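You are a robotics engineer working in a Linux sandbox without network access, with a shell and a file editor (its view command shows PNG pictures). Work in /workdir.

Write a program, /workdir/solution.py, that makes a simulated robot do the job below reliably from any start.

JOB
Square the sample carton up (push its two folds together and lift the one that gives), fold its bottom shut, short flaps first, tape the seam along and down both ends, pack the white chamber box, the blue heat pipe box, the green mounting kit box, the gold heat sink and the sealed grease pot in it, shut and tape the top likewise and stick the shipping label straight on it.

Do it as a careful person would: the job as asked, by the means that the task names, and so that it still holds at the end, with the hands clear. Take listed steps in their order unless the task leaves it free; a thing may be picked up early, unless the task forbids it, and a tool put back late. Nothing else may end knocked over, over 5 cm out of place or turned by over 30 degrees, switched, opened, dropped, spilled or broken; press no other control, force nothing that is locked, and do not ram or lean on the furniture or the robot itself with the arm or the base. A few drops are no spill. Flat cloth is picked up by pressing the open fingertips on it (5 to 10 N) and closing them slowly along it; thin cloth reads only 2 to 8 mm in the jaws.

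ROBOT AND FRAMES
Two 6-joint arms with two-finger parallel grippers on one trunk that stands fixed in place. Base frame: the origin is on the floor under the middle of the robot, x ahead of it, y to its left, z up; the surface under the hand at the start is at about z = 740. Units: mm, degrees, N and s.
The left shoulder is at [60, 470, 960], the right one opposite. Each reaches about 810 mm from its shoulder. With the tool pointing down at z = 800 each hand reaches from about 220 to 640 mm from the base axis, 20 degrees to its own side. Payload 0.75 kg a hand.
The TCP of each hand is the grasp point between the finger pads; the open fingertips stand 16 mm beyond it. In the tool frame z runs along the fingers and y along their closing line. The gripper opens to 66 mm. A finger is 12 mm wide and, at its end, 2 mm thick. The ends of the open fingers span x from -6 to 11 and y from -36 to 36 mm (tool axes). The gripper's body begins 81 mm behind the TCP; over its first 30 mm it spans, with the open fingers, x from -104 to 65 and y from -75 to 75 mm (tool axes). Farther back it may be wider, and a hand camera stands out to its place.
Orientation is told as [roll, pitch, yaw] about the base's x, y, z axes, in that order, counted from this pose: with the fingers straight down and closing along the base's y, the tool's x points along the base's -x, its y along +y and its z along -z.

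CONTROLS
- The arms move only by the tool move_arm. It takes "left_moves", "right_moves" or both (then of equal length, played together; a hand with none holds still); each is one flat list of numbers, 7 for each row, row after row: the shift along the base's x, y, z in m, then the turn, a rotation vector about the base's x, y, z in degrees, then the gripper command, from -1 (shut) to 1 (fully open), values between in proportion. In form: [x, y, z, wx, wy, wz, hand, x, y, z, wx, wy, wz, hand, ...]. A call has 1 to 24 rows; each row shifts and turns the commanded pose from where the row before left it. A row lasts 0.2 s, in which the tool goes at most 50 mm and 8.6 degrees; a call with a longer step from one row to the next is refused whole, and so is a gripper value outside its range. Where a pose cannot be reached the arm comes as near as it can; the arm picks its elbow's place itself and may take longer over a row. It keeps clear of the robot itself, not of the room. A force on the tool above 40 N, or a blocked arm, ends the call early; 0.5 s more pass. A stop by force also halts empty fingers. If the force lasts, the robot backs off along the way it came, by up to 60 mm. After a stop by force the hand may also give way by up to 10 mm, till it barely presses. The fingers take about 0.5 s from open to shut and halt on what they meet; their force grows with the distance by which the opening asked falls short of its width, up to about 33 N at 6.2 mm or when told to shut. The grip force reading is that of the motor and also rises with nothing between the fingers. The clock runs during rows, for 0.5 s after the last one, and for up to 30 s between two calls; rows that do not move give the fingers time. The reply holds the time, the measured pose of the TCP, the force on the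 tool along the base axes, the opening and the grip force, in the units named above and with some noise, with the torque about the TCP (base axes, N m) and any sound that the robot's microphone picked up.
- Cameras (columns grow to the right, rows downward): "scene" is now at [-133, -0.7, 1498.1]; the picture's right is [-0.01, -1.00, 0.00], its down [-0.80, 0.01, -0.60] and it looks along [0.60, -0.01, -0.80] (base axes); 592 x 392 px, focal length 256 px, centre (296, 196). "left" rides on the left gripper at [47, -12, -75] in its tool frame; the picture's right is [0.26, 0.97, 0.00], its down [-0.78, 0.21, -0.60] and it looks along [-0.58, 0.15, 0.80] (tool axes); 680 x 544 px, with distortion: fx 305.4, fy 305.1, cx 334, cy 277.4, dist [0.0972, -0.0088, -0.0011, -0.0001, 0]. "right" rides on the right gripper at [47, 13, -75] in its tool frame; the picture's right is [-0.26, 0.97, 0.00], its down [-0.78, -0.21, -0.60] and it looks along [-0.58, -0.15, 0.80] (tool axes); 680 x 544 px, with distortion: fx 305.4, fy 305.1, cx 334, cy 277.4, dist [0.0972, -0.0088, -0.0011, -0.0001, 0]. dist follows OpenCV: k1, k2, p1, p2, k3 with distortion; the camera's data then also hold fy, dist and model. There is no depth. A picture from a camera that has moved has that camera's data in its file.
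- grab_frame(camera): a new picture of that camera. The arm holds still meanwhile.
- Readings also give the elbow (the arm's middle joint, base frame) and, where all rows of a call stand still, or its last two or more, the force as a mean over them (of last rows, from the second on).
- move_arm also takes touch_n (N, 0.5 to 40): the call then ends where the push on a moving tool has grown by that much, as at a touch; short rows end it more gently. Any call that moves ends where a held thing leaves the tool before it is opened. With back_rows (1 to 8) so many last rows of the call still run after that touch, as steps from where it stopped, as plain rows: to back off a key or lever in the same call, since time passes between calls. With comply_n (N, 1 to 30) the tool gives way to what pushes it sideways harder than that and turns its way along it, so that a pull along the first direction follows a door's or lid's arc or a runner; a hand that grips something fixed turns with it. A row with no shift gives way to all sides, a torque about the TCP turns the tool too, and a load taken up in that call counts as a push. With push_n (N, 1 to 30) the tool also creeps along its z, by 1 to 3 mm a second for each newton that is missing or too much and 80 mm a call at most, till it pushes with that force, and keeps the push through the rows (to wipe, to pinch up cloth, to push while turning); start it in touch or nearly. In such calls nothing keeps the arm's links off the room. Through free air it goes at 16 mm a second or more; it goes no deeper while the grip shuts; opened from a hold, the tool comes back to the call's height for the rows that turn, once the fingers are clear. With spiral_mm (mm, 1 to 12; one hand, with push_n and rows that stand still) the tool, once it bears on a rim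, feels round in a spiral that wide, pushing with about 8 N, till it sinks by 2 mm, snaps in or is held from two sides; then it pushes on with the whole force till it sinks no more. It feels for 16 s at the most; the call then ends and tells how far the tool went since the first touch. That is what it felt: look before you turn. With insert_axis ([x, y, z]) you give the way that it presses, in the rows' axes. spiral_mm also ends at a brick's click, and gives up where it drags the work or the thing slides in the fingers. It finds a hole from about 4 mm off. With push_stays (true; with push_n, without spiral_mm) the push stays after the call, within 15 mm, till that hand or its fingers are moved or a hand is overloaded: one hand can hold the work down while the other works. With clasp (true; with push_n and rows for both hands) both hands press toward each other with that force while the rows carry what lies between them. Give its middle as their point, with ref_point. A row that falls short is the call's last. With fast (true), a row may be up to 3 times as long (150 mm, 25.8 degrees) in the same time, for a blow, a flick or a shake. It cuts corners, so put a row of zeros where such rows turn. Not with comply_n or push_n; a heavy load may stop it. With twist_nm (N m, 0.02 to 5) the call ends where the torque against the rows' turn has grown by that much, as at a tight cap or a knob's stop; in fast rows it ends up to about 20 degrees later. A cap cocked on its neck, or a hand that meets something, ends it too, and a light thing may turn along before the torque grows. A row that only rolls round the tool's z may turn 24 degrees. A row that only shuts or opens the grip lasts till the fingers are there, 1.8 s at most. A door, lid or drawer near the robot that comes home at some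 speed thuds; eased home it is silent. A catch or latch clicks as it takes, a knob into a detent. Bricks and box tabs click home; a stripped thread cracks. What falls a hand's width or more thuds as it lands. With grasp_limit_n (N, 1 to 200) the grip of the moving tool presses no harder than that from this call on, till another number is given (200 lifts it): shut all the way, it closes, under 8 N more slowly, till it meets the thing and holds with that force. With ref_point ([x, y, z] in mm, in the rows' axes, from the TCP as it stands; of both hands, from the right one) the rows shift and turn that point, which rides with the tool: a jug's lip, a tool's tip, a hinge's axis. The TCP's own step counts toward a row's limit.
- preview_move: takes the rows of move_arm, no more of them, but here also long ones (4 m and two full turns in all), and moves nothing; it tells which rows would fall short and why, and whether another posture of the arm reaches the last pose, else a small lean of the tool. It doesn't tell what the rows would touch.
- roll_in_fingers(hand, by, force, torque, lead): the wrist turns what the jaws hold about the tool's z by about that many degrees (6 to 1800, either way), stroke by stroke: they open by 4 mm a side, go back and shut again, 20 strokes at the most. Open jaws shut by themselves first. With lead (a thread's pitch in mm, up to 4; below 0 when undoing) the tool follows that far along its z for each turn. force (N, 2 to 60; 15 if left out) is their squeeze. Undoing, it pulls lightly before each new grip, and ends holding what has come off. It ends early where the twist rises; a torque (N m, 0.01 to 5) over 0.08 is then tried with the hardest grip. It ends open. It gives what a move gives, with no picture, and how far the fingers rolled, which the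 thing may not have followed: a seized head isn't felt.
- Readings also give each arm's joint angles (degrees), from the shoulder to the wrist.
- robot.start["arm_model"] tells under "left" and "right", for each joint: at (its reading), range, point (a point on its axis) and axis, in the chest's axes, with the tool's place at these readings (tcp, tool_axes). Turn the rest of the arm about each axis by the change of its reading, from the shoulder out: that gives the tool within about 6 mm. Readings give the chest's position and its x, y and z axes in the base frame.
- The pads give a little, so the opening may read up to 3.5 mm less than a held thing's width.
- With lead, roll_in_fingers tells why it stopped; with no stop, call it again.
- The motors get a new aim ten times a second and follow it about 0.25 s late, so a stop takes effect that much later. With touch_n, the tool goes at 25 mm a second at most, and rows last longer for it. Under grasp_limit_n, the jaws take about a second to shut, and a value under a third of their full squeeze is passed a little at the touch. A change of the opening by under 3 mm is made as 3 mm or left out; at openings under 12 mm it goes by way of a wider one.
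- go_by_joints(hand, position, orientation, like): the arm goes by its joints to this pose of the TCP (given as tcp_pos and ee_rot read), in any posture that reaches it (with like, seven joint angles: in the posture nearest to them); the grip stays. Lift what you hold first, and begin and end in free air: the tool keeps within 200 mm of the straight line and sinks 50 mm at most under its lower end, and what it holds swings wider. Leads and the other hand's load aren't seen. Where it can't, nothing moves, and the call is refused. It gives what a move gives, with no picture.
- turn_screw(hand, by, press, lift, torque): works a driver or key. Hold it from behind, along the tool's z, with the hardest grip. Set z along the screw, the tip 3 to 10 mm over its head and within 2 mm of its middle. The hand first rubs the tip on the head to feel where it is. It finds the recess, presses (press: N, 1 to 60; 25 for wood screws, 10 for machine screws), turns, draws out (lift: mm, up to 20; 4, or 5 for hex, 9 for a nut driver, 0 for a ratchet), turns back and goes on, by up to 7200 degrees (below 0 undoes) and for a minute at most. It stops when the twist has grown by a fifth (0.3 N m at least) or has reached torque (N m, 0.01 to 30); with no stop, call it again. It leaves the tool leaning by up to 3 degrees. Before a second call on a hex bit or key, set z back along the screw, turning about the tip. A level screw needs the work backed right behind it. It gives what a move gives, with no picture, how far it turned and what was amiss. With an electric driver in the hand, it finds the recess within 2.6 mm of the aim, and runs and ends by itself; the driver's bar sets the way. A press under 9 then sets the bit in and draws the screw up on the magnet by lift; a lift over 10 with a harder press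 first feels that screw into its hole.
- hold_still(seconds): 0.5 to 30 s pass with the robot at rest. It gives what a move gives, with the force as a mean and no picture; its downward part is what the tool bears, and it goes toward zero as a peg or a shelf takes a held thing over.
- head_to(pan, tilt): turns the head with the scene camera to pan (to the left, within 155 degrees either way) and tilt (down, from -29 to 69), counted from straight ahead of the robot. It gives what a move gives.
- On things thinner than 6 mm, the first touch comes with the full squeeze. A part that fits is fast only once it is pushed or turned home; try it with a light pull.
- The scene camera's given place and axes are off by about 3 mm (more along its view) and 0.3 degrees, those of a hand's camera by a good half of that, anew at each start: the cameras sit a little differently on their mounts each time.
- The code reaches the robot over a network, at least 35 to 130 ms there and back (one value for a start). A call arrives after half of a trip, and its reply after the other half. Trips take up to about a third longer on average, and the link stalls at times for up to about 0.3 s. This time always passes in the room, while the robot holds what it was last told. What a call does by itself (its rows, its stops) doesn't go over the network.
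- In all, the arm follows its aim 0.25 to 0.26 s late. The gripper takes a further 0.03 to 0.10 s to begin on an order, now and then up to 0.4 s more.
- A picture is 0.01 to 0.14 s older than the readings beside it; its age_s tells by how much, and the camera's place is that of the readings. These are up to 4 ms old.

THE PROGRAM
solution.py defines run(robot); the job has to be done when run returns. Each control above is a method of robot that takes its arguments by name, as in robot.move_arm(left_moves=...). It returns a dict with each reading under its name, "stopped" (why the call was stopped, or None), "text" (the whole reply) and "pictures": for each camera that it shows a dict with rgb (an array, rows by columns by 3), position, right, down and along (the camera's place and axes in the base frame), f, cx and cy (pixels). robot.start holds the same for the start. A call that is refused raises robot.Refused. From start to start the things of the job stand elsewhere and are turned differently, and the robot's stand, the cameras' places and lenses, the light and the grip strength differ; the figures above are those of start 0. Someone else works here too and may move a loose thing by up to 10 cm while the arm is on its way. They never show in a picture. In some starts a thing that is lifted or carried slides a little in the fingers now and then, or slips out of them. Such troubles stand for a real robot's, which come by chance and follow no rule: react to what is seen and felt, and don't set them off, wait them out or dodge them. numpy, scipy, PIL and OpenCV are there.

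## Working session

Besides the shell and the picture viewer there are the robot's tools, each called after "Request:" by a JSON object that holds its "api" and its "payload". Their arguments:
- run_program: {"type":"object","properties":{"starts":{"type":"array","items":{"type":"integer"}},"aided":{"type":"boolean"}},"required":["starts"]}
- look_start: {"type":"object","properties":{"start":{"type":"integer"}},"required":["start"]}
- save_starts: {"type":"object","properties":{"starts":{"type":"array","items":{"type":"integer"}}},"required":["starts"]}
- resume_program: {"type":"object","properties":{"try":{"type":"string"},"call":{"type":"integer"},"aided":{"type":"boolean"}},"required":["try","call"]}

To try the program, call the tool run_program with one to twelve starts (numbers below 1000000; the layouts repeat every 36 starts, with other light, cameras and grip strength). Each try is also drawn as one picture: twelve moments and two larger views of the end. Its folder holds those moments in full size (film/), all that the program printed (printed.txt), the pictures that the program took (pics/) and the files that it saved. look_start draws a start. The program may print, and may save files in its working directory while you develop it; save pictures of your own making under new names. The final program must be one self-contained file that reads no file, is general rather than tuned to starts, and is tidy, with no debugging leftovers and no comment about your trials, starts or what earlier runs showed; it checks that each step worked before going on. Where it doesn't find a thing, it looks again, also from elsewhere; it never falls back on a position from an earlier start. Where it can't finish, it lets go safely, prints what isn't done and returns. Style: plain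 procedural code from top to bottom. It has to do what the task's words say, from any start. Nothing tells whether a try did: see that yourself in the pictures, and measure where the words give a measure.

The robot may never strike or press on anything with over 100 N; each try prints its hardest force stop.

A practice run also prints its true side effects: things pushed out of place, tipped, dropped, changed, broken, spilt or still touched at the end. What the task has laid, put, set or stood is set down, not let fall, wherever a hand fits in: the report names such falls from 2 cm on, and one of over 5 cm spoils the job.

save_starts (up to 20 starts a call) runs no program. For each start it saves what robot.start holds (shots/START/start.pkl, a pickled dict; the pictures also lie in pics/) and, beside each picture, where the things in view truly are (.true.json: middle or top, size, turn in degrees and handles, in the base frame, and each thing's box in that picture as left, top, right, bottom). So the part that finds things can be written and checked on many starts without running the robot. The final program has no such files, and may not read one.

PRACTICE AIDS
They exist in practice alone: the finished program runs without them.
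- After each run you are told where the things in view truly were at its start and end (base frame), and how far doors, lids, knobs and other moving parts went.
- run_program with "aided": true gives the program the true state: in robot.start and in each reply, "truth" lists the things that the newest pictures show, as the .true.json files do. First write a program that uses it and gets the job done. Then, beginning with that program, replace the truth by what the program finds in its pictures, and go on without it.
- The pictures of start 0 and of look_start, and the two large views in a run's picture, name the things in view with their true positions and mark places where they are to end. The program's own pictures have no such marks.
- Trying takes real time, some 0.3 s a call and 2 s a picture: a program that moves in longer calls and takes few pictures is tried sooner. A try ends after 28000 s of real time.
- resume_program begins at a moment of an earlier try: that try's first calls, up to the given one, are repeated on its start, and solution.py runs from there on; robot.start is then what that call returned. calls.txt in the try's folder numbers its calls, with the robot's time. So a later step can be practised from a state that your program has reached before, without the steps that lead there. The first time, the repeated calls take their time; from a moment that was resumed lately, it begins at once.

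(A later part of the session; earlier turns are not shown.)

Request:
{"api": "run_program", "payload": {"starts": [1,8,19,31,13,23,11,18,25,28,29,30], "aided": true}}

```text
start 1: the program ran to its end; ended at 1046 s after 540 calls; force stops 0; side effects: none; picture: runs/039_start1/film.png
truly, at the start (base frame, mm): sample carton middle [287.0, 6.0, 742.0], turned -90.0 degrees; white chamber box middle [241.0, 279.0, 754.0], turned -63.0 degrees; sample carton inside top [243.0, 6.0, 828.0], turned -90.0 degrees; blue heat pipe box middle [404.0, 230.0, 753.0], turned -85.0 degrees; green mounting kit box middle [534.0, -57.0, 755.0], turned -15.0 degrees; gold heat sink middle [331.0, 183.0, 755.0], turned -87.0 degrees; sealed grease pot middle [481.0, 207.0, 757.0], turned -32.0 degrees; shipping label middle [689.0, -315.0, 815.0], turned -78.0 degrees; sample carton back top flap middle [381.0, -164.0, 752.0], turned to 0.0 degrees (shut 90.0, open 0.0); sample carton front top flap middle [381.0, 6.0, 742.0], turned to 0.0 degrees (shut 90.0, open 0.0); sample carton back wall middle [287.0, -163.0, 752.0], turned to 178.0 degrees (shut 90.0, open 0.0); sample carton left top flap middle [377.0, 41.0, 749.0], turned to 0.0 degrees (shut 90.0, open 0.0); sample carton left wall middle [287.0, 42.0, 749.0], turned to 2.0 degrees (shut 90.0, open 0.0); sample carton back bottom flap middle [193.0, -163.0, 752.0], turned to 0.0 degrees (shut 90.0, open 0.0); sample carton left bottom flap middle [197.0, 42.0, 749.0], turned to 0.0 degrees (shut 90.0, open 0.0); red tape gun middle [369.0, -431.0, 769.0], turned 10.0 degrees
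truly, at the end (base frame, mm): sample carton middle [314.0, -68.0, 792.0], turned 160.0 degrees; shipping label middle [329.0, -24.0, 845.0], turned 71.0 degrees; red tape gun middle [377.0, -426.0, 769.0], turned 13.0 degrees; sample carton back top flap middle [354.0, 56.0, 843.0], turned to 90.0 degrees (shut 90.0, open 0.0); sample carton back wall middle [368.0, 97.0, 792.0], turned to 91.6 degrees (shut 90.0, open 0.0); sample carton right top flap middle [268.0, 42.0, 839.0], turned to 89.8 degrees (shut 90.0, open 0.0); sample carton front top flap middle [329.0, -28.0, 843.0], turned to 90.1 degrees (shut 90.0, open 0.0); sample carton left top flap middle [415.0, -14.0, 839.0], turned to 89.8 degrees (shut 90.0, open 0.0); sample carton right wall middle [227.0, 55.0, 792.0], turned to 88.4 degrees (shut 90.0, open 0.0)
truly, parts that move: sample carton back top flap turns from 90 (shut) to 0 (open) degrees: 0 at the start, -79.6 to 90.3 on the way, 90 at the end; sample carton front top flap turns from 90 (shut) to 0 (open) degrees: 0 at the start, -80.5 to 90.1 on the way, 90.1 at the end; sample carton back wall turns from 90 (shut) to 0 (open) degrees: 178 at the start, 45 to 178 on the way, 91.6 at the end; sample carton left top flap turns from 90 (shut) to 0 (open) degrees: 0 at the start, -0.1 to 109.9 on the way, 89.8 at the end; sample carton left wall turns from 90 (shut) to 0 (open) degrees: 2 at the start, 2 to 135 on the way, 88.4 at the end; sample carton back bottom flap turns from 90 (shut) to 0 (open) degrees: 0 at the start, 0 to 90.3 on the way, 90 at the end; sample carton left bottom flap turns from 90 (shut) to 0 (open) degrees: 0 at the start, 0 to 153.4 on the way, 89.7 at the end; sample carton front bottom flap turns from 90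 (shut) to 0 (open) degrees: 0 at the start, 0 to 90.3 on the way, 90 at the end

start 8: the program ran to its end; ended at 1051 s after 545 calls; force stops 7, the hardest at 42 N; side effects: none; picture: runs/039_start8/film.png
truly, at the start (base frame, mm): white chamber box middle [329.0, 368.0, 754.0], turned 151.0 degrees; sample carton inside top [300.0, 12.0, 828.0], turned -75.0 degrees; blue heat pipe box middle [574.0, 148.0, 753.0], turned 68.0 degrees; green mounting kit box middle [487.0, 307.0, 755.0], turned -82.0 degrees; gold heat sink middle [347.0, 254.0, 755.0], turned -98.0 degrees; sealed grease pot middle [421.0, 259.0, 757.0], turned -7.0 degrees; shipping label middle [633.0, -328.0, 815.0], turned -55.0 degrees; sample carton back wall middle [386.0, -141.0, 752.0], turned to 178.0 degrees (shut 90.0, open 0.0); sample carton back bottom flap middle [295.0, -164.0, 752.0], turned to 0.0 degrees (shut 90.0, open 0.0); sample carton back top flap middle [477.0, -117.0, 752.0], turned to 0.0 degrees (shut 90.0, open 0.0); sample carton front bottom flap middle [252.0, 0.0, 742.0], turned to 0.0 degrees (shut 90.0, open 0.0); sample carton left wall middle [334.0, 58.0, 749.0], turned to 2.0 degrees (shut 90.0, open 0.0); sample carton left bottom flap middle [247.0, 35.0, 749.0], turned to 0.0 degrees (shut 90.0, open 0.0); sample carton front top flap middle [434.0, 47.0, 742.0], turned to 0.0 degrees (shut 90.0, open 0.0); sample carton left top flap middle [421.0, 80.0, 749.0], turned to 0.0 degrees (shut 90.0, open 0.0); red tape gun middle [369.0, -381.0, 769.0], turned 10.0 degrees
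truly, at the end (base frame, mm): sample carton middle [321.0, -71.0, 792.0], turned 163.0 degrees; shipping label middle [337.0, -27.0, 846.0], turned -108.0 degrees; red tape gun middle [386.0, -382.0, 769.0], turned 11.0 degrees; sample carton back top flap middle [354.0, 56.0, 845.0], turned to 86.8 degrees (shut 90.0, open 0.0); sample carton back wall middle [367.0, 97.0, 792.0], turned to 92.2 degrees (shut 90.0, open 0.0); sample carton front top flap middle [334.0, -29.0, 844.0], turned to 88.4 degrees (shut 90.0, open 0.0); sample carton right top flap middle [269.0, 38.0, 839.0], turned to 89.7 degrees (shut 90.0, open 0.0); sample carton left top flap middle [418.0, -11.0, 839.0], turned to 89.7 degrees (shut 90.0, open 0.0); label feeder middle [654.0, -313.0, 777.0], turned -55.0 degrees; sample carton right wall middle [227.0, 50.0, 792.0], turned to 87.8 degrees (shut 90.0, open 0.0)
truly, parts that move: sample carton back wall turns from 90 (shut) to 0 (open) degrees: 178 at the start, 45 to 178 on the way, 92.2 at the end; sample carton back bottom flap turns from 90 (shut) to 0 (open) degrees: 0 at the start, -0.4 to 90.4 on the way, 90 at the end; sample carton back top flap turns from 90 (shut) to 0 (open) degrees: 0 at the start, -79.4 to 90.3 on the way, 86.8 at the end; sample carton front bottom flap turns from 90 (shut) to 0 (open) degrees: 0 at the start, -0.2 to 90.3 on the way, 89.8 at the end; sample carton left wall turns from 90 (shut) to 0 (open) degrees: 2 at the start, 2 to 135 on the way, 87.8 at the end; sample carton left bottom flap turns from 90 (shut) to 0 (open) degrees: 0 at the start, 0 to 154.5 on the way, 89.7 at the end; sample carton front top flap turns from 90 (shut) to 0 (open) degrees: 0 at the start, -89.5 to 89.4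 on the way, 88.4 at the end; sample carton left top flap turns from 90 (shut) to 0 (open) degrees: 0 at the start, 0 to 113.3 on the way, 89.7 at the end

start 19: the program ran to its end; ended at 1067 s after 557 calls; force stops 0; side effects: none; picture: runs/039_start19/film.png
truly, at the start (base frame, mm): sample carton middle [312.0, -57.0, 742.0], turned -82.0 degrees; white chamber box middle [307.0, 156.0, 754.0], turned 100.0 degrees; sample carton inside top [268.0, -63.0, 828.0], turned -82.0 degrees; blue heat pipe box middle [460.0, 197.0, 753.0], turned -104.0 degrees; green mounting kit box middle [574.0, -177.0, 755.0], turned -20.0 degrees; gold heat sink middle [571.0, 286.0, 755.0], turned -51.0 degrees; sealed grease pot middle [328.0, 361.0, 757.0], turned 161.0 degrees; shipping label middle [657.0, -396.0, 815.0], turned -96.0 degrees; sample carton back wall middle [337.0, -225.0, 752.0], turned to 178.0 degrees (shut 90.0, open 0.0); sample carton back top flap middle [430.0, -211.0, 752.0], turned to 0.0 degrees (shut 90.0, open 0.0); sample carton back bottom flap middle [244.0, -238.0, 752.0], turned to 0.0 degrees (shut 90.0, open 0.0); sample carton left wall middle [307.0, -22.0, 749.0], turned to 2.0 degrees (shut 90.0, open 0.0); sample carton front top flap middle [405.0, -43.0, 742.0], turned to 0.0 degrees (shut 90.0, open 0.0); sample carton front bottom flap middle [219.0, -70.0, 742.0], turned to 0.0 degrees (shut 90.0, open 0.0); sample carton left top flap middle [396.0, -9.0, 749.0], turned to 0.0 degrees (shut 90.0, open 0.0); sample carton left bottom flap middle [218.0, -35.0, 749.0], turned to 0.0 degrees (shut 90.0, open 0.0)
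truly, at the end (base frame, mm): sample carton middle [312.0, -68.0, 792.0], turned 159.0 degrees; shipping label middle [333.0, -32.0, 845.0], turned 69.0 degrees; red tape gun middle [428.0, -478.0, 769.0], turned 10.0 degrees; sample carton back top flap middle [355.0, 55.0, 843.0], turned to 90.0 degrees (shut 90.0, open 0.0); sample carton back wall middle [371.0, 96.0, 792.0], turned to 91.5 degrees (shut 90.0, open 0.0); sample carton right top flap middle [268.0, 43.0, 839.0], turned to 89.8 degrees (shut 90.0, open 0.0); sample carton front top flap middle [328.0, -28.0, 843.0], turned to 90.1 degrees (shut 90.0, open 0.0); sample carton right wall middle [228.0, 58.0, 792.0], turned to 88.5 degrees (shut 90.0, open 0.0); sample carton left top flap middle [415.0, -15.0, 839.0], turned to 89.8 degrees (shut 90.0, open 0.0)
truly, parts that move: sample carton back wall turns from 90 (shut) to 0 (open) degrees: 178 at the start, 45 to 178 on the way, 91.5 at the end; sample carton back top flap turns from 90 (shut) to 0 (open) degrees: 0 at the start, -77.8 to 90.3 on the way, 90 at the end; sample carton back bottom flap turns from 90 (shut) to 0 (open) degrees: 0 at the start, 0 to 90.3 on the way, 90 at the end; sample carton left wall turns from 90 (shut) to 0 (open) degrees: 2 at the start, 2 to 135 on the way, 88.5 at the end; sample carton front top flap turns from 90 (shut) to 0 (open) degrees: 0 at the start, -82.1 to 90.4 on the way, 90.1 at the end; sample carton front bottom flap turns from 90 (shut) to 0 (open) degrees: 0 at the start, 0 to 90.3 on the way, 90 at the end; sample carton left top flap turns from 90 (shut) to 0 (open) degrees: 0 at the start, -1.1 to 110.9 on the way, 89.8 at the end; sample carton left bottom flap turns from 90 (shut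) to 0 (open) degrees: 0 at the start, 0 to 151.9 on the way, 89.7 at the end

start 31: the program ran to its end; ended at 1111 s after 600 calls; force stops 0; side effects: none; picture: runs/039_start31/film.png
truly, at the start (base frame, mm): sample carton middle [426.0, -18.0, 742.0], turned -71.0 degrees; white chamber box middle [301.0, 366.0, 754.0], turned -18.0 degrees; sample carton inside top [384.0, -33.0, 828.0], turned -71.0 degrees; blue heat pipe box middle [416.0, 228.0, 753.0], turned -119.0 degrees; green mounting kit box middle [645.0, 105.0, 755.0], turned 88.0 degrees; gold heat sink middle [286.0, 244.0, 755.0], turned 153.0 degrees; sealed grease pot middle [453.0, 395.0, 757.0], turned 91.0 degrees; shipping label middle [701.0, -358.0, 815.0], turned -53.0 degrees; sample carton front bottom flap middle [338.0, -49.0, 742.0], turned to 0.0 degrees (shut 90.0, open 0.0); sample carton left bottom flap middle [330.0, -14.0, 749.0], turned to 0.0 degrees (shut 90.0, open 0.0); sample carton back bottom flap middle [393.0, -210.0, 752.0], turned to 0.0 degrees (shut 90.0, open 0.0); sample carton left wall middle [415.0, 15.0, 749.0], turned to 2.0 degrees (shut 90.0, open 0.0); sample carton back wall middle [482.0, -179.0, 752.0], turned to 178.0 degrees (shut 90.0, open 0.0); sample carton left top flap middle [500.0, 44.0, 749.0], turned to 0.0 degrees (shut 90.0, open 0.0); sample carton front top flap middle [515.0, 12.0, 742.0], turned to 0.0 degrees (shut 90.0, open 0.0); sample carton back top flap middle [570.0, -149.0, 752.0], turned to 0.0 degrees (shut 90.0, open 0.0)
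truly, at the end (base frame, mm): sample carton middle [335.0, -82.0, 792.0], turned 160.0 degrees; blue heat pipe box middle [354.0, -8.0, 789.0], turned -20.0 degrees; shipping label middle [701.0, -358.0, 815.0], turned -53.0 degrees; red tape gun middle [424.0, -432.0, 769.0], turned 12.0 degrees; sample carton front top flap middle [350.0, -41.0, 843.0], turned to 89.8 degrees (shut 90.0, open 0.0); sample carton back top flap middle [377.0, 42.0, 843.0], turned to 90.2 degrees (shut 90.0, open 0.0); sample carton right top flap middle [290.0, 28.0, 839.0], turned to 90.0 degrees (shut 90.0, open 0.0); sample carton left top flap middle [437.0, -27.0, 839.0], turned to 90.0 degrees (shut 90.0, open 0.0); sample carton right wall middle [249.0, 43.0, 792.0], turned to 88.8 degrees (shut 90.0, open 0.0)
truly, parts that move: sample carton front bottom flap turns from 90 (shut) to 0 (open) degrees: 0 at the start, -0.2 to 90.3 on the way, 89.9 at the end; sample carton left bottom flap turns from 90 (shut) to 0 (open) degrees: 0 at the start, 0 to 154.5 on the way, 89.7 at the end; sample carton back bottom flap turns from 90 (shut) to 0 (open) degrees: 0 at the start, -0.5 to 90.4 on the way, 89.9 at the end; sample carton left wall turns from 90 (shut) to 0 (open) degrees: 2 at the start, 2 to 135 on the way, 88.7 at the end; sample carton back wall turns from 90 (shut) to 0 (open) degrees: 178 at the start, 45 to 178 on the way, 91.5 at the end; sample carton left top flap turns from 90 (shut) to 0 (open) degrees: 0 at the start, 0 to 113.7 on the way, 90 at the end; sample carton front top flap turns from 90 (shut) to 0 (open) degrees: 0 at the start, -81.3 to 89.9 on the way, 89.8 at the end; sample carton back top flap turns from 90 (shut) to 0 (open) degrees: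 0 at the start, -81.8 to 90.3 on the way, 90.2 at the end

start 13: the program ran to its end; ended at 1000 s after 523 calls; force stops 0; side effects: none; picture: runs/039_start13/film.png
truly, at the start (base frame, mm): white chamber box middle [225.0, 400.0, 754.0], turned 96.0 degrees; sample carton inside top [287.0, 63.0, 828.0], turned -89.0 degrees; blue heat pipe box middle [465.0, 500.0, 753.0], turned -79.0 degrees; green mounting kit box middle [555.0, 153.0, 755.0], turned 170.0 degrees; gold heat sink middle [601.0, 249.0, 755.0], turned -105.0 degrees; sealed grease pot middle [406.0, 262.0, 757.0], turned -85.0 degrees; shipping label middle [602.0, -248.0, 815.0], turned -111.0 degrees; sample carton back wall middle [335.0, -106.0, 752.0], turned to 178.0 degrees (shut 90.0, open 0.0); sample carton back top flap middle [429.0, -104.0, 752.0], turned to 0.0 degrees (shut 90.0, open 0.0); sample carton back bottom flap middle [242.0, -108.0, 752.0], turned to 0.0 degrees (shut 90.0, open 0.0); sample carton left wall middle [331.0, 99.0, 749.0], turned to 2.0 degrees (shut 90.0, open 0.0); sample carton front top flap middle [426.0, 66.0, 742.0], turned to 0.0 degrees (shut 90.0, open 0.0); sample carton left top flap middle [421.0, 101.0, 749.0], turned to 0.0 degrees (shut 90.0, open 0.0); sample carton front bottom flap middle [238.0, 62.0, 742.0], turned to 0.0 degrees (shut 90.0, open 0.0); sample carton left bottom flap middle [241.0, 97.0, 749.0], turned to 0.0 degrees (shut 90.0, open 0.0); red tape gun middle [369.0, -331.0, 769.0], turned 10.0 degrees
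truly, at the end (base frame, mm): sample carton middle [310.0, -67.0, 792.0], turned 159.0 degrees; shipping label middle [337.0, -31.0, 845.0], turned -112.0 degrees; red tape gun middle [378.0, -323.0, 769.0], turned 10.0 degrees; sample carton back top flap middle [356.0, 55.0, 843.0], turned to 90.0 degrees (shut 90.0, open 0.0); sample carton back wall middle [372.0, 96.0, 792.0], turned to 90.3 degrees (shut 90.0, open 0.0); sample carton right top flap middle [268.0, 43.0, 839.0], turned to 89.9 degrees (shut 90.0, open 0.0); sample carton front top flap middle [325.0, -26.0, 843.0], turned to 90.1 degrees (shut 90.0, open 0.0); sample carton right wall middle [227.0, 59.0, 792.0], turned to 89.7 degrees (shut 90.0, open 0.0); sample carton left top flap middle [414.0, -14.0, 839.0], turned to 89.9 degrees (shut 90.0, open 0.0); label feeder middle [626.0, -257.0, 777.0], turned -111.0 degrees
truly, parts that move: sample carton back wall turns from 90 (shut) to 0 (open) degrees: 178 at the start, 45 to 178 on the way, 90.3 at the end; sample carton back top flap turns from 90 (shut) to 0 (open) degrees: 0 at the start, -76.3 to 90.3 on the way, 90 at the end; sample carton back bottom flap turns from 90 (shut) to 0 (open) degrees: 0 at the start, -1.5 to 90.3 on the way, 90 at the end; sample carton left wall turns from 90 (shut) to 0 (open) degrees: 2 at the start, 2 to 135 on the way, 89.7 at the end; sample carton front top flap turns from 90 (shut) to 0 (open) degrees: 0 at the start, -81.4 to 90.3 on the way, 90.1 at the end; sample carton left top flap turns from 90 (shut) to 0 (open) degrees: 0 at the start, -0.2 to 112.8 on the way, 89.9 at the end; sample carton front bottom flap turns from 90 (shut) to 0 (open) degrees: 0 at the start, -1.5 to 90.3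 on the way, 90 at the end; sample carton left bottom flap turns from 90 (shut) to 0 (open) degrees: 0 at the start, 0 to 151.7 on the way, 89.7 at the end

start 23: the program ran to its end; ended at 233 s after 141 calls; force stops 0; side effects: sample sink was dropped, not set down; gold heat sink was let fall 6 cm into its place; picture: runs/039_start23/film.png
truly, at the start (base frame, mm): sample carton middle [270.0, -41.0, 742.0], turned -85.0 degrees; white chamber box middle [308.0, 220.0, 754.0], turned 164.0 degrees; sample carton inside top [226.0, -45.0, 828.0], turned -85.0 degrees; blue heat pipe box middle [404.0, 196.0, 753.0], turned -90.0 degrees; green mounting kit box middle [497.0, 121.0, 755.0], turned -89.0 degrees; gold heat sink middle [586.0, 60.0, 755.0], turned 7.0 degrees; sealed grease pot middle [345.0, 347.0, 757.0], turned -103.0 degrees; shipping label middle [613.0, -393.0, 815.0], turned -67.0 degrees; sample carton back wall middle [286.0, -210.0, 752.0], turned to 178.0 degrees (shut 90.0, open 0.0); sample carton back top flap middle [379.0, -202.0, 752.0], turned to 0.0 degrees (shut 90.0, open 0.0); sample carton front top flap middle [364.0, -33.0, 742.0], turned to 0.0 degrees (shut 90.0, open 0.0); sample carton left wall middle [267.0, -6.0, 749.0], turned to 2.0 degrees (shut 90.0, open 0.0); sample carton left top flap middle [357.0, 2.0, 749.0], turned to 0.0 degrees (shut 90.0, open 0.0); sample carton back bottom flap middle [192.0, -219.0, 752.0], turned to 0.0 degrees (shut 90.0, open 0.0); sample carton left bottom flap middle [177.0, -14.0, 749.0], turned to 0.0 degrees (shut 90.0, open 0.0); red tape gun middle [369.0, -481.0, 769.0], turned 10.0 degrees
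truly, at the end (base frame, mm): white chamber box middle [250.0, 281.0, 754.0], turned 164.0 degrees; sample carton inside top [226.0, -45.0, 828.0], turned -85.0 degrees; blue heat pipe box middle [329.0, 446.0, 753.0], turned 1.0 degrees; green mounting kit box middle [453.0, 373.0, 755.0], turned 0.0 degrees; gold heat sink middle [592.0, 103.0, 755.0], turned 21.0 degrees; sealed grease pot middle [345.0, 347.0, 757.0], turned -103.0 degrees; shipping label middle [613.0, -393.0, 815.0], turned -67.0 degrees; red tape gun middle [369.0, -481.0, 769.0], turned 10.0 degrees; sample carton right top flap middle [379.0, -237.0, 745.0], turned to -0.0 degrees (shut 90.0, open 0.0); sample carton back wall middle [286.0, -210.0, 752.0], turned to 178.0 degrees (shut 90.0, open 0.0); sample carton back top flap middle [379.0, -202.0, 752.0], turned to 0.0 degrees (shut 90.0, open 0.0); sample carton back bottom flap middle [192.0, -219.0, 752.0], turned to 0.0 degrees (shut 90.0, open 0.0); label feeder middle [637.0, -383.0, 777.0], turned -67.0 degrees
truly, parts that move: sample carton back wall turns from 90 (shut) to 0 (open) degrees: 178 at the start, 178 to 178 on the way, 178 at the end; sample carton back top flap turns from 90 (shut) to 0 (open) degrees: 0 at the start, 0 to 0 on the way, 0 at the end; sample carton front top flap turns from 90 (shut) to 0 (open) degrees: 0 at the start, 0 to 0 on the way, 0 at the end; sample carton left wall turns from 90 (shut) to 0 (open) degrees: 2 at the start, 2 to 2 on the way, 2 at the end; sample carton left top flap turns from 90 (shut) to 0 (open) degrees: 0 at the start, 0 to 0 on the way, 0 at the end; sample carton back bottom flap turns from 90 (shut) to 0 (open) degrees: 0 at the start, 0 to 0 on the way, 0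 at the end; sample carton left bottom flap turns from 90 (shut) to 0 (open) degrees: 0 at the start, 0 to 0 on the way, 0 at the end; sample carton front bottom flap turns from 90 (shut) to 0 (open) degrees: 0 at the start, 0 to 0 on the way, 0 at the end

start 11: the program ran to its end; ended at 1038 s after 534 calls; force stops 0; side effects: none; picture: runs/039_start11/film.png
truly, at the start (base frame, mm): sample carton middle [405.0, -95.0, 742.0], turned -90.0 degrees; white chamber box middle [278.0, 142.0, 754.0], turned 88.0 degrees; sample carton inside top [360.0, -95.0, 828.0], turned -90.0 degrees; blue heat pipe box middle [403.0, 287.0, 753.0], turned -45.0 degrees; green mounting kit box middle [631.0, -126.0, 755.0], turned 21.0 degrees; gold heat sink middle [541.0, 229.0, 755.0], turned 146.0 degrees; sealed grease pot middle [575.0, 110.0, 757.0], turned -119.0 degrees; shipping label middle [620.0, -445.0, 815.0], turned -90.0 degrees; sample carton left bottom flap middle [315.0, -60.0, 749.0], turned to 0.0 degrees (shut 90.0, open 0.0); sample carton left wall middle [405.0, -60.0, 749.0], turned to 2.0 degrees (shut 90.0, open 0.0); sample carton front bottom flap middle [311.0, -95.0, 742.0], turned to 0.0 degrees (shut 90.0, open 0.0); sample carton left top flap middle [495.0, -60.0, 749.0], turned to 0.0 degrees (shut 90.0, open 0.0); sample carton back bottom flap middle [311.0, -265.0, 752.0], turned to 0.0 degrees (shut 90.0, open 0.0); sample carton front top flap middle [499.0, -95.0, 742.0], turned to 0.0 degrees (shut 90.0, open 0.0); sample carton back wall middle [405.0, -265.0, 752.0], turned to 178.0 degrees (shut 90.0, open 0.0); sample carton back top flap middle [499.0, -265.0, 752.0], turned to 0.0 degrees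 (shut 90.0, open 0.0)
truly, at the end (base frame, mm): sample carton middle [312.0, -74.0, 792.0], turned 159.0 degrees; shipping label middle [335.0, -34.0, 845.0], turned 70.0 degrees; red tape gun middle [423.0, -531.0, 769.0], turned 9.0 degrees; sample carton back top flap middle [362.0, 46.0, 843.0], turned to 90.0 degrees (shut 90.0, open 0.0); sample carton back wall middle [378.0, 87.0, 792.0], turned to 89.0 degrees (shut 90.0, open 0.0); sample carton front top flap middle [328.0, -34.0, 843.0], turned to 90.1 degrees (shut 90.0, open 0.0); sample carton right top flap middle [271.0, 34.0, 839.0], turned to 89.8 degrees (shut 90.0, open 0.0); sample carton left top flap middle [419.0, -21.0, 839.0], turned to 89.8 degrees (shut 90.0, open 0.0); sample carton right wall middle [232.0, 50.0, 792.0], turned to 91.0 degrees (shut 90.0, open 0.0); label feeder middle [646.0, -445.0, 777.0], turned -90.0 degrees
truly, parts that move: sample carton left bottom flap turns from 90 (shut) to 0 (open) degrees: 0 at the start, 0 to 151 on the way, 89.7 at the end; sample carton left wall turns from 90 (shut) to 0 (open) degrees: 2 at the start, 2 to 135 on the way, 91 at the end; sample carton front bottom flap turns from 90 (shut) to 0 (open) degrees: 0 at the start, 0 to 90.3 on the way, 90 at the end; sample carton left top flap turns from 90 (shut) to 0 (open) degrees: 0 at the start, -0.1 to 113.7 on the way, 89.8 at the end; sample carton back bottom flap turns from 90 (shut) to 0 (open) degrees: 0 at the start, 0 to 90.3 on the way, 90 at the end; sample carton front top flap turns from 90 (shut) to 0 (open) degrees: 0 at the start, -85.9 to 90.9 on the way, 90.1 at the end; sample carton back wall turns from 90 (shut) to 0 (open) degrees: 178 at the start, 45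 to 178 on the way, 89 at the end; sample carton back top flap turns from 90 (shut) to 0 (open) degrees: 0 at the start, -81.8 to 90.3 on the way, 90 at the end

start 18: the program ran to its end; ended at 983 s after 511 calls; force stops 0; side effects: none; picture: runs/039_start18/film.png
truly, at the start (base frame, mm): white chamber box middle [286.0, 310.0, 754.0], turned -58.0 degrees; sample carton inside top [270.0, -32.0, 828.0], turned -90.0 degrees; blue heat pipe box middle [464.0, 235.0, 753.0], turned -93.0 degrees; green mounting kit box middle [568.0, 138.0, 755.0], turned -145.0 degrees; gold heat sink middle [577.0, 270.0, 755.0], turned -114.0 degrees; sealed grease pot middle [338.0, 193.0, 757.0], turned -176.0 degrees; shipping label middle [675.0, -297.0, 815.0], turned -76.0 degrees; sample carton back wall middle [315.0, -201.0, 752.0], turned to 178.0 degrees (shut 90.0, open 0.0); sample carton back top flap middle [409.0, -201.0, 752.0], turned to 0.0 degrees (shut 90.0, open 0.0); sample carton left wall middle [314.0, 4.0, 749.0], turned to 2.0 degrees (shut 90.0, open 0.0); sample carton front top flap middle [408.0, -31.0, 742.0], turned to 0.0 degrees (shut 90.0, open 0.0); sample carton left top flap middle [404.0, 4.0, 749.0], turned to 0.0 degrees (shut 90.0, open 0.0); sample carton back bottom flap middle [221.0, -202.0, 752.0], turned to 0.0 degrees (shut 90.0, open 0.0); sample carton front bottom flap middle [221.0, -32.0, 742.0], turned to 0.0 degrees (shut 90.0, open 0.0); sample carton left bottom flap middle [224.0, 3.0, 749.0], turned to 0.0 degrees (shut 90.0, open 0.0); red tape gun middle [369.0, -431.0, 769.0], turned 10.0 degrees
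truly, at the end (base frame, mm): sample carton middle [313.0, -74.0, 792.0], turned 161.0 degrees; shipping label middle [327.0, -39.0, 846.0], turned 71.0 degrees; red tape gun middle [377.0, -430.0, 769.0], turned 13.0 degrees; sample carton back top flap middle [350.0, 51.0, 843.0], turned to 90.0 degrees (shut 90.0, open 0.0); sample carton back wall middle [364.0, 92.0, 792.0], turned to 92.0 degrees (shut 90.0, open 0.0); sample carton front top flap middle [327.0, -33.0, 843.0], turned to 89.7 degrees (shut 90.0, open 0.0); sample carton right top flap middle [264.0, 36.0, 839.0], turned to 89.7 degrees (shut 90.0, open 0.0); sample carton left top flap middle [412.0, -17.0, 839.0], turned to 89.7 degrees (shut 90.0, open 0.0); sample carton right wall middle [223.0, 48.0, 792.0], turned to 88.0 degrees (shut 90.0, open 0.0)
truly, parts that move: sample carton back wall turns from 90 (shut) to 0 (open) degrees: 178 at the start, 45 to 178 on the way, 92 at the end; sample carton back top flap turns from 90 (shut) to 0 (open) degrees: 0 at the start, -80.4 to 90.3 on the way, 90 at the end; sample carton left wall turns from 90 (shut) to 0 (open) degrees: 2 at the start, 2 to 135 on the way, 88 at the end; sample carton front top flap turns from 90 (shut) to 0 (open) degrees: 0 at the start, -86.5 to 89.7 on the way, 89.7 at the end; sample carton left top flap turns from 90 (shut) to 0 (open) degrees: 0 at the start, -0.1 to 109.3 on the way, 89.7 at the end; sample carton back bottom flap turns from 90 (shut) to 0 (open) degrees: 0 at the start, 0 to 90.3 on the way, 90 at the end; sample carton front bottom flap turns from 90 (shut) to 0 (open) degrees: 0 at the start, 0 to 90.3 on the way, 89.7 at the end; sample carton left bottom flap turns from 90 (shut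) to 0 (open) degrees: 0 at the start, 0 to 153.9 on the way, 89.7 at the end

start 25: the program ran to its end; ended at 546 s after 280 calls; force stops 0; side effects: none; picture: runs/039_start25/film.png
truly, at the start (base frame, mm): sample carton middle [357.0, -49.0, 742.0], turned -77.0 degrees; white chamber box middle [245.0, 153.0, 754.0], turned -60.0 degrees; sample carton inside top [313.0, -59.0, 828.0], turned -77.0 degrees; blue heat pipe box middle [386.0, 191.0, 753.0], turned -79.0 degrees; green mounting kit box middle [441.0, 367.0, 755.0], turned -111.0 degrees; gold heat sink middle [529.0, 247.0, 755.0], turned -137.0 degrees; sealed grease pot middle [298.0, 366.0, 757.0], turned -26.0 degrees; shipping label middle [637.0, -409.0, 815.0], turned -114.0 degrees; sample carton front bottom flap middle [265.0, -69.0, 742.0], turned to 0.0 degrees (shut 90.0, open 0.0); sample carton left wall middle [349.0, -15.0, 749.0], turned to 2.0 degrees (shut 90.0, open 0.0); sample carton left bottom flap middle [261.0, -34.0, 749.0], turned to 0.0 degrees (shut 90.0, open 0.0); sample carton back wall middle [394.0, -215.0, 752.0], turned to 178.0 degrees (shut 90.0, open 0.0); sample carton back bottom flap middle [302.0, -235.0, 752.0], turned to 0.0 degrees (shut 90.0, open 0.0); sample carton front top flap middle [448.0, -28.0, 742.0], turned to 0.0 degrees (shut 90.0, open 0.0); sample carton left top flap middle [437.0, 5.0, 749.0], turned to 0.0 degrees (shut 90.0, open 0.0); sample carton back top flap middle [485.0, -194.0, 752.0], turned to 0.0 degrees (shut 90.0, open 0.0)
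truly, at the end (base frame, mm): sample carton middle [300.0, -133.0, 876.0], turned -25.0 degrees; white chamber box middle [402.0, 273.0, 754.0], turned -30.0 degrees; sample carton inside top [337.0, -54.0, 921.0], turned -25.0 degrees; blue heat pipe box middle [327.0, 446.0, 753.0], turned 0.0 degrees; green mounting kit box middle [441.0, 367.0, 755.0], turned -111.0 degrees; gold heat sink middle [529.0, 247.0, 755.0], turned -137.0 degrees; sealed grease pot middle [298.0, 366.0, 757.0], turned -26.0 degrees; shipping label middle [637.0, -409.0, 815.0], turned -114.0 degrees; sample carton front bottom flap middle [318.0, -94.0, 927.0], turned to 90.2 degrees (shut 90.0, open 0.0); red tape gun middle [368.0, -481.0, 769.0], turned 9.0 degrees; sample carton right bottom flap middle [412.0, -87.0, 921.0], turned to 92.6 degrees (shut 90.0, open 0.0); sample carton right wall middle [450.0, -107.0, 876.0], turned to 87.7 degrees (shut 90.0, open 0.0); sample carton front top flap middle [301.0, -131.0, 783.0], turned to 2.0 degrees (shut 90.0, open 0.0); sample carton left bottom flap middle [268.0, -24.0, 923.0], turned to 90.6 degrees (shut 90.0, open 0.0); sample carton back bottom flap middle [361.0, -17.0, 927.0], turned to 90.3 degrees (shut 90.0, open 0.0); sample carton back wall middle [379.0, 22.0, 876.0], turned to 92.3 degrees (shut 90.0, open 0.0)
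truly, parts that move: sample carton front bottom flap turns from 90 (shut) to 0 (open) degrees: 0 at the start, 0 to 90.3 on the way, 90.2 at the end; sample carton left wall turns from 90 (shut) to 0 (open) degrees: 2 at the start, 2 to 135 on the way, 87.7 at the end; sample carton left bottom flap turns from 90 (shut) to 0 (open) degrees: 0 at the start, 0 to 153.4 on the way, 90.6 at the end; sample carton back wall turns from 90 (shut) to 0 (open) degrees: 178 at the start, 45 to 178 on the way, 92.3 at the end; sample carton back bottom flap turns from 90 (shut) to 0 (open) degrees: 0 at the start, 0 to 90.3 on the way, 90.3 at the end; sample carton front top flap turns from 90 (shut) to 0 (open) degrees: 0 at the start, 0 to 4 on the way, 2 at the end; sample carton left top flap turns from 90 (shut) to 0 (open) degrees: 0 at the start, 0 to 0 on the way, -0 at the end; sample carton back top flap turns from 90 (shut) to 0 (open) degrees: 0 at the start, -1.7 to 0.7 on the way, -0.3 at the end

start 28: the program ran to its end; ended at 1245 s after 652 calls; force stops 2, the hardest at 45 N; side effects: none; picture: runs/039_start28/film.png
truly, at the start (base frame, mm): sample carton middle [420.0, -136.0, 742.0], turned -87.0 degrees; white chamber box middle [273.0, 143.0, 754.0], turned -85.0 degrees; sample carton inside top [376.0, -138.0, 828.0], turned -87.0 degrees; blue heat pipe box middle [448.0, 136.0, 753.0], turned -91.0 degrees; green mounting kit box middle [402.0, 327.0, 755.0], turned -20.0 degrees; gold heat sink middle [360.0, 159.0, 755.0], turned -85.0 degrees; sealed grease pot middle [597.0, 100.0, 757.0], turned 127.0 degrees; shipping label middle [737.0, -415.0, 815.0], turned -109.0 degrees; sample carton back wall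 middle [430.0, -305.0, 752.0], turned to 178.0 degrees (shut 90.0, open 0.0); sample carton back bottom flap middle [337.0, -311.0, 752.0], turned to 0.0 degrees (shut 90.0, open 0.0); sample carton back top flap middle [524.0, -300.0, 752.0], turned to 0.0 degrees (shut 90.0, open 0.0); sample carton left wall middle [418.0, -101.0, 749.0], turned to 2.0 degrees (shut 90.0, open 0.0); sample carton front bottom flap middle [327.0, -141.0, 742.0], turned to 0.0 degrees (shut 90.0, open 0.0); sample carton front top flap middle [514.0, -130.0, 742.0], turned to 0.0 degrees (shut 90.0, open 0.0); sample carton left bottom flap middle [328.0, -106.0, 749.0], turned to 0.0 degrees (shut 90.0, open 0.0); sample carton left top flap middle [508.0, -95.0, 749.0], turned to 0.0 degrees (shut 90.0, open 0.0)
truly, at the end (base frame, mm): sample carton middle [326.0, -82.0, 792.0], turned 161.0 degrees; shipping label middle [349.0, -40.0, 845.0], turned 73.0 degrees; red tape gun middle [427.0, -528.0, 769.0], turned 11.0 degrees; sample carton front top flap middle [340.0, -42.0, 843.0], turned to 90.2 degrees (shut 90.0, open 0.0); sample carton back top flap middle [364.0, 42.0, 843.0], turned to 90.0 degrees (shut 90.0, open 0.0); sample carton back wall middle [378.0, 83.0, 792.0], turned to 91.4 degrees (shut 90.0, open 0.0); sample carton right top flap middle [277.0, 26.0, 839.0], turned to 89.9 degrees (shut 90.0, open 0.0); sample carton left top flap middle [426.0, -26.0, 839.0], turned to 89.9 degrees (shut 90.0, open 0.0); sample carton right wall middle [236.0, 40.0, 792.0], turned to 88.6 degrees (shut 90.0, open 0.0)
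truly, parts that move: sample carton back wall turns from 90 (shut) to 0 (open) degrees: 178 at the start, 45 to 178 on the way, 91.4 at the end; sample carton back bottom flap turns from 90 (shut) to 0 (open) degrees: 0 at the start, -1.5 to 90.4 on the way, 90 at the end; sample carton back top flap turns from 90 (shut) to 0 (open) degrees: 0 at the start, -78.8 to 90.3 on the way, 90 at the end; sample carton left wall turns from 90 (shut) to 0 (open) degrees: 2 at the start, 2 to 135 on the way, 88.6 at the end; sample carton front bottom flap turns from 90 (shut) to 0 (open) degrees: 0 at the start, -1.2 to 90.4 on the way, 90 at the end; sample carton front top flap turns from 90 (shut) to 0 (open) degrees: 0 at the start, -81.4 to 90.3 on the way, 90.2 at the end; sample carton left bottom flap turns from 90 (shut) to 0 (open) degrees: 0 at the start, 0 to 150.8 on the way, 89.7 at the end; sample carton left top flap turns from 90 (shut) to 0 (open) degrees: 0 at the start, 0 to 111.7 on the way, 89.9 at the end

start 29: the program ran to its end; ended at 1108 s after 545 calls; force stops 1, the hardest at 40 N; side effects: none; picture: runs/039_start29/film.png
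truly, at the start (base frame, mm): sample carton middle [443.0, -29.0, 742.0], turned -109.0 degrees; white chamber box middle [259.0, 234.0, 754.0], turned 89.0 degrees; sample carton inside top [401.0, -14.0, 828.0], turned -109.0 degrees; blue heat pipe box middle [448.0, 327.0, 753.0], turned 91.0 degrees; green mounting kit box middle [386.0, 188.0, 755.0], turned -92.0 degrees; gold heat sink middle [603.0, 193.0, 755.0], turned 49.0 degrees; sealed grease pot middle [607.0, 305.0, 757.0], turned 137.0 degrees; shipping label middle [680.0, -353.0, 815.0], turned -73.0 degrees; sample carton front bottom flap middle [354.0, 2.0, 742.0], turned to 0.0 degrees (shut 90.0, open 0.0); sample carton left bottom flap middle [370.0, 34.0, 749.0], turned to 0.0 degrees (shut 90.0, open 0.0); sample carton back bottom flap middle [298.0, -158.0, 752.0], turned to 0.0 degrees (shut 90.0, open 0.0); sample carton left wall middle [454.0, 4.0, 749.0], turned to 2.0 degrees (shut 90.0, open 0.0); sample carton back wall middle [386.0, -189.0, 752.0], turned to 178.0 degrees (shut 90.0, open 0.0); sample carton front top flap middle [531.0, -60.0, 742.0], turned to 0.0 degrees (shut 90.0, open 0.0); sample carton left top flap middle [539.0, -26.0, 749.0], turned to 0.0 degrees (shut 90.0, open 0.0); sample carton back top flap middle [475.0, -220.0, 752.0], turned to 0.0 degrees (shut 90.0, open 0.0)
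truly, at the end (base frame, mm): sample carton middle [320.0, -73.0, 792.0], turned 161.0 degrees; shipping label middle [652.0, -368.0, 813.0], turned -86.0 degrees; red tape gun middle [424.0, -427.0, 769.0], turned 9.0 degrees; sample carton back top flap middle [356.0, 52.0, 844.0], turned to 88.8 degrees (shut 90.0, open 0.0); sample carton back wall middle [370.0, 93.0, 792.0], turned to 92.2 degrees (shut 90.0, open 0.0); sample carton right top flap middle [271.0, 37.0, 839.0], turned to 89.7 degrees (shut 90.0, open 0.0); sample carton front top flap middle [334.0, -32.0, 843.0], turned to 89.9 degrees (shut 90.0, open 0.0); sample carton right wall middle [229.0, 49.0, 792.0], turned to 87.8 degrees (shut 90.0, open 0.0); sample carton left top flap middle [419.0, -17.0, 839.0], turned to 89.7 degrees (shut 90.0, open 0.0)
truly, parts that move: sample carton front bottom flap turns from 90 (shut) to 0 (open) degrees: 0 at the start, 0 to 90.3 on the way, 89.9 at the end; sample carton left bottom flap turns from 90 (shut) to 0 (open) degrees: 0 at the start, 0 to 154.1 on the way, 89.7 at the end; sample carton back bottom flap turns from 90 (shut) to 0 (open) degrees: 0 at the start, 0 to 90.3 on the way, 90 at the end; sample carton left wall turns from 90 (shut) to 0 (open) degrees: 2 at the start, 2 to 135 on the way, 87.8 at the end; sample carton back wall turns from 90 (shut) to 0 (open) degrees: 178 at the start, 45 to 178 on the way, 92.2 at the end; sample carton front top flap turns from 90 (shut) to 0 (open) degrees: 0 at the start, -81.4 to 90.3 on the way, 89.9 at the end; sample carton left top flap turns from 90 (shut) to 0 (open) degrees: 0 at the start, 0 to 106.4 on the way, 89.7 at the end; sample carton back top flap turns from 90 (shut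) to 0 (open) degrees: 0 at the start, -79.9 to 90.3 on the way, 88.8 at the end

start 30: the program ran to its end; ended at 975 s after 493 calls; force stops 4, the hardest at 40 N; side effects: none; picture: runs/039_start30/film.png
truly, at the start (base frame, mm): sample carton middle [455.0, 5.0, 742.0], turned -90.0 degrees; white chamber box middle [409.0, 191.0, 754.0], turned 12.0 degrees; sample carton inside top [410.0, 5.0, 828.0], turned -90.0 degrees; blue heat pipe box middle [487.0, 333.0, 753.0], turned -74.0 degrees; green mounting kit box middle [684.0, 201.0, 755.0], turned -6.0 degrees; gold heat sink middle [366.0, 365.0, 755.0], turned 75.0 degrees; sealed grease pot middle [584.0, 304.0, 757.0], turned -131.0 degrees; shipping label middle [670.0, -345.0, 815.0], turned -90.0 degrees; sample carton back bottom flap middle [361.0, -165.0, 752.0], turned to 0.0 degrees (shut 90.0, open 0.0); sample carton front bottom flap middle [361.0, 5.0, 742.0], turned to 0.0 degrees (shut 90.0, open 0.0); sample carton left bottom flap middle [365.0, 40.0, 749.0], turned to 0.0 degrees (shut 90.0, open 0.0); sample carton back wall middle [455.0, -165.0, 752.0], turned to 178.0 degrees (shut 90.0, open 0.0); sample carton left wall middle [455.0, 40.0, 749.0], turned to 2.0 degrees (shut 90.0, open 0.0); sample carton back top flap middle [549.0, -165.0, 752.0], turned to 0.0 degrees (shut 90.0, open 0.0); sample carton front top flap middle [549.0, 5.0, 742.0], turned to 0.0 degrees (shut 90.0, open 0.0); sample carton left top flap middle [545.0, 40.0, 749.0], turned to 0.0 degrees (shut 90.0, open 0.0)
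truly, at the end (base frame, mm): sample carton middle [359.0, -81.0, 792.0], turned 162.0 degrees; blue heat pipe box middle [376.0, -10.0, 789.0], turned -17.0 degrees; shipping label middle [376.0, -42.0, 850.0], turned 74.0 degrees; red tape gun middle [475.0, -430.0, 769.0], turned 11.0 degrees; sample carton front top flap middle [372.0, -40.0, 846.0], turned to 86.4 degrees (shut 90.0, open 0.0); sample carton back top flap middle [393.0, 45.0, 846.0], turned to 86.0 degrees (shut 90.0, open 0.0); sample carton back wall middle [406.0, 86.0, 792.0], turned to 92.2 degrees (shut 90.0, open 0.0); sample carton right top flap middle [308.0, 28.0, 839.0], turned to 89.6 degrees (shut 90.0, open 0.0); sample carton left top flap middle [457.0, -23.0, 839.0], turned to 89.6 degrees (shut 90.0, open 0.0); sample carton right wall middle [267.0, 40.0, 792.0], turned to 87.8 degrees (shut 90.0, open 0.0)
truly, parts that move: sample carton back bottom flap turns from 90 (shut) to 0 (open) degrees: 0 at the start, -0.1 to 90.4 on the way, 90 at the end; sample carton front bottom flap turns from 90 (shut) to 0 (open) degrees: 0 at the start, 0 to 90.3 on the way, 90 at the end; sample carton left bottom flap turns from 90 (shut) to 0 (open) degrees: 0 at the start, 0 to 153.7 on the way, 89.7 at the end; sample carton back wall turns from 90 (shut) to 0 (open) degrees: 178 at the start, 45 to 178 on the way, 92.2 at the end; sample carton left wall turns from 90 (shut) to 0 (open) degrees: 2 at the start, 2 to 89.7 on the way, 87.8 at the end; sample carton back top flap turns from 90 (shut) to 0 (open) degrees: 0 at the start, -82.2 to 90.3 on the way, 86 at the end; sample carton front top flap turns from 90 (shut) to 0 (open) degrees: 0 at the start, -83.5 to 88.9 on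 the way, 86.4 at the end; sample carton left top flap turns from 90 (shut) to 0 (open) degrees: 0 at the start, -0.1 to 113.7 on the way, 89.6 at the end
```

```bash
cd /workdir; cat dev/sum.sh; for d in runs/039_start*; do echo "$d: $(grep -c TROUBLE $d/log.txt) $(tail -1 $d/log.txt)"; done
```

```text
#!/bin/bash
# sum.sh RUN [pattern] : short summary per start
cd /workdir/runs; for d in $(ls -d $1_start* | sort -t t -k3 -n); do echo "#$d $(grep -E ' == ' $d/log.txt | tail -1 | cut -d' ' -f1,3,4)"; grep -E "${2:-TROUBLE|LETGO|CRASH|REFUSED|JUMPED|DONE|GAVE|spy failed|Error}" $d/log.txt | sed 's/ (the readings are fro.*@/ @/; s/the force on the tool passed its limit at/force/; s/stopped in //' | cut -c1-${W:-150} | head -${N:-7}; done
runs/039_start1: 2 540 DONE 1046 cpu 90
runs/039_start11: 1 534 DONE 1038 cpu 91
runs/039_start13: 1 523 DONE 1000 cpu 74
runs/039_start18: 0 511 DONE 982 cpu 85
runs/039_start19: 1 557 DONE 1067 cpu 78
runs/039_start23: 4 141 GAVE UP
runs/039_start25: 3 280 GAVE UP
runs/039_start28: 3 652 DONE 1245 cpu 94
runs/039_start29: 1 545 DONE 1108 cpu 82
runs/039_start30: 1 493 DONE 975 cpu 78
runs/039_start31: 3 600 GAVE UP
runs/039_start8: 2 545 DONE 1051 cpu 83
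```

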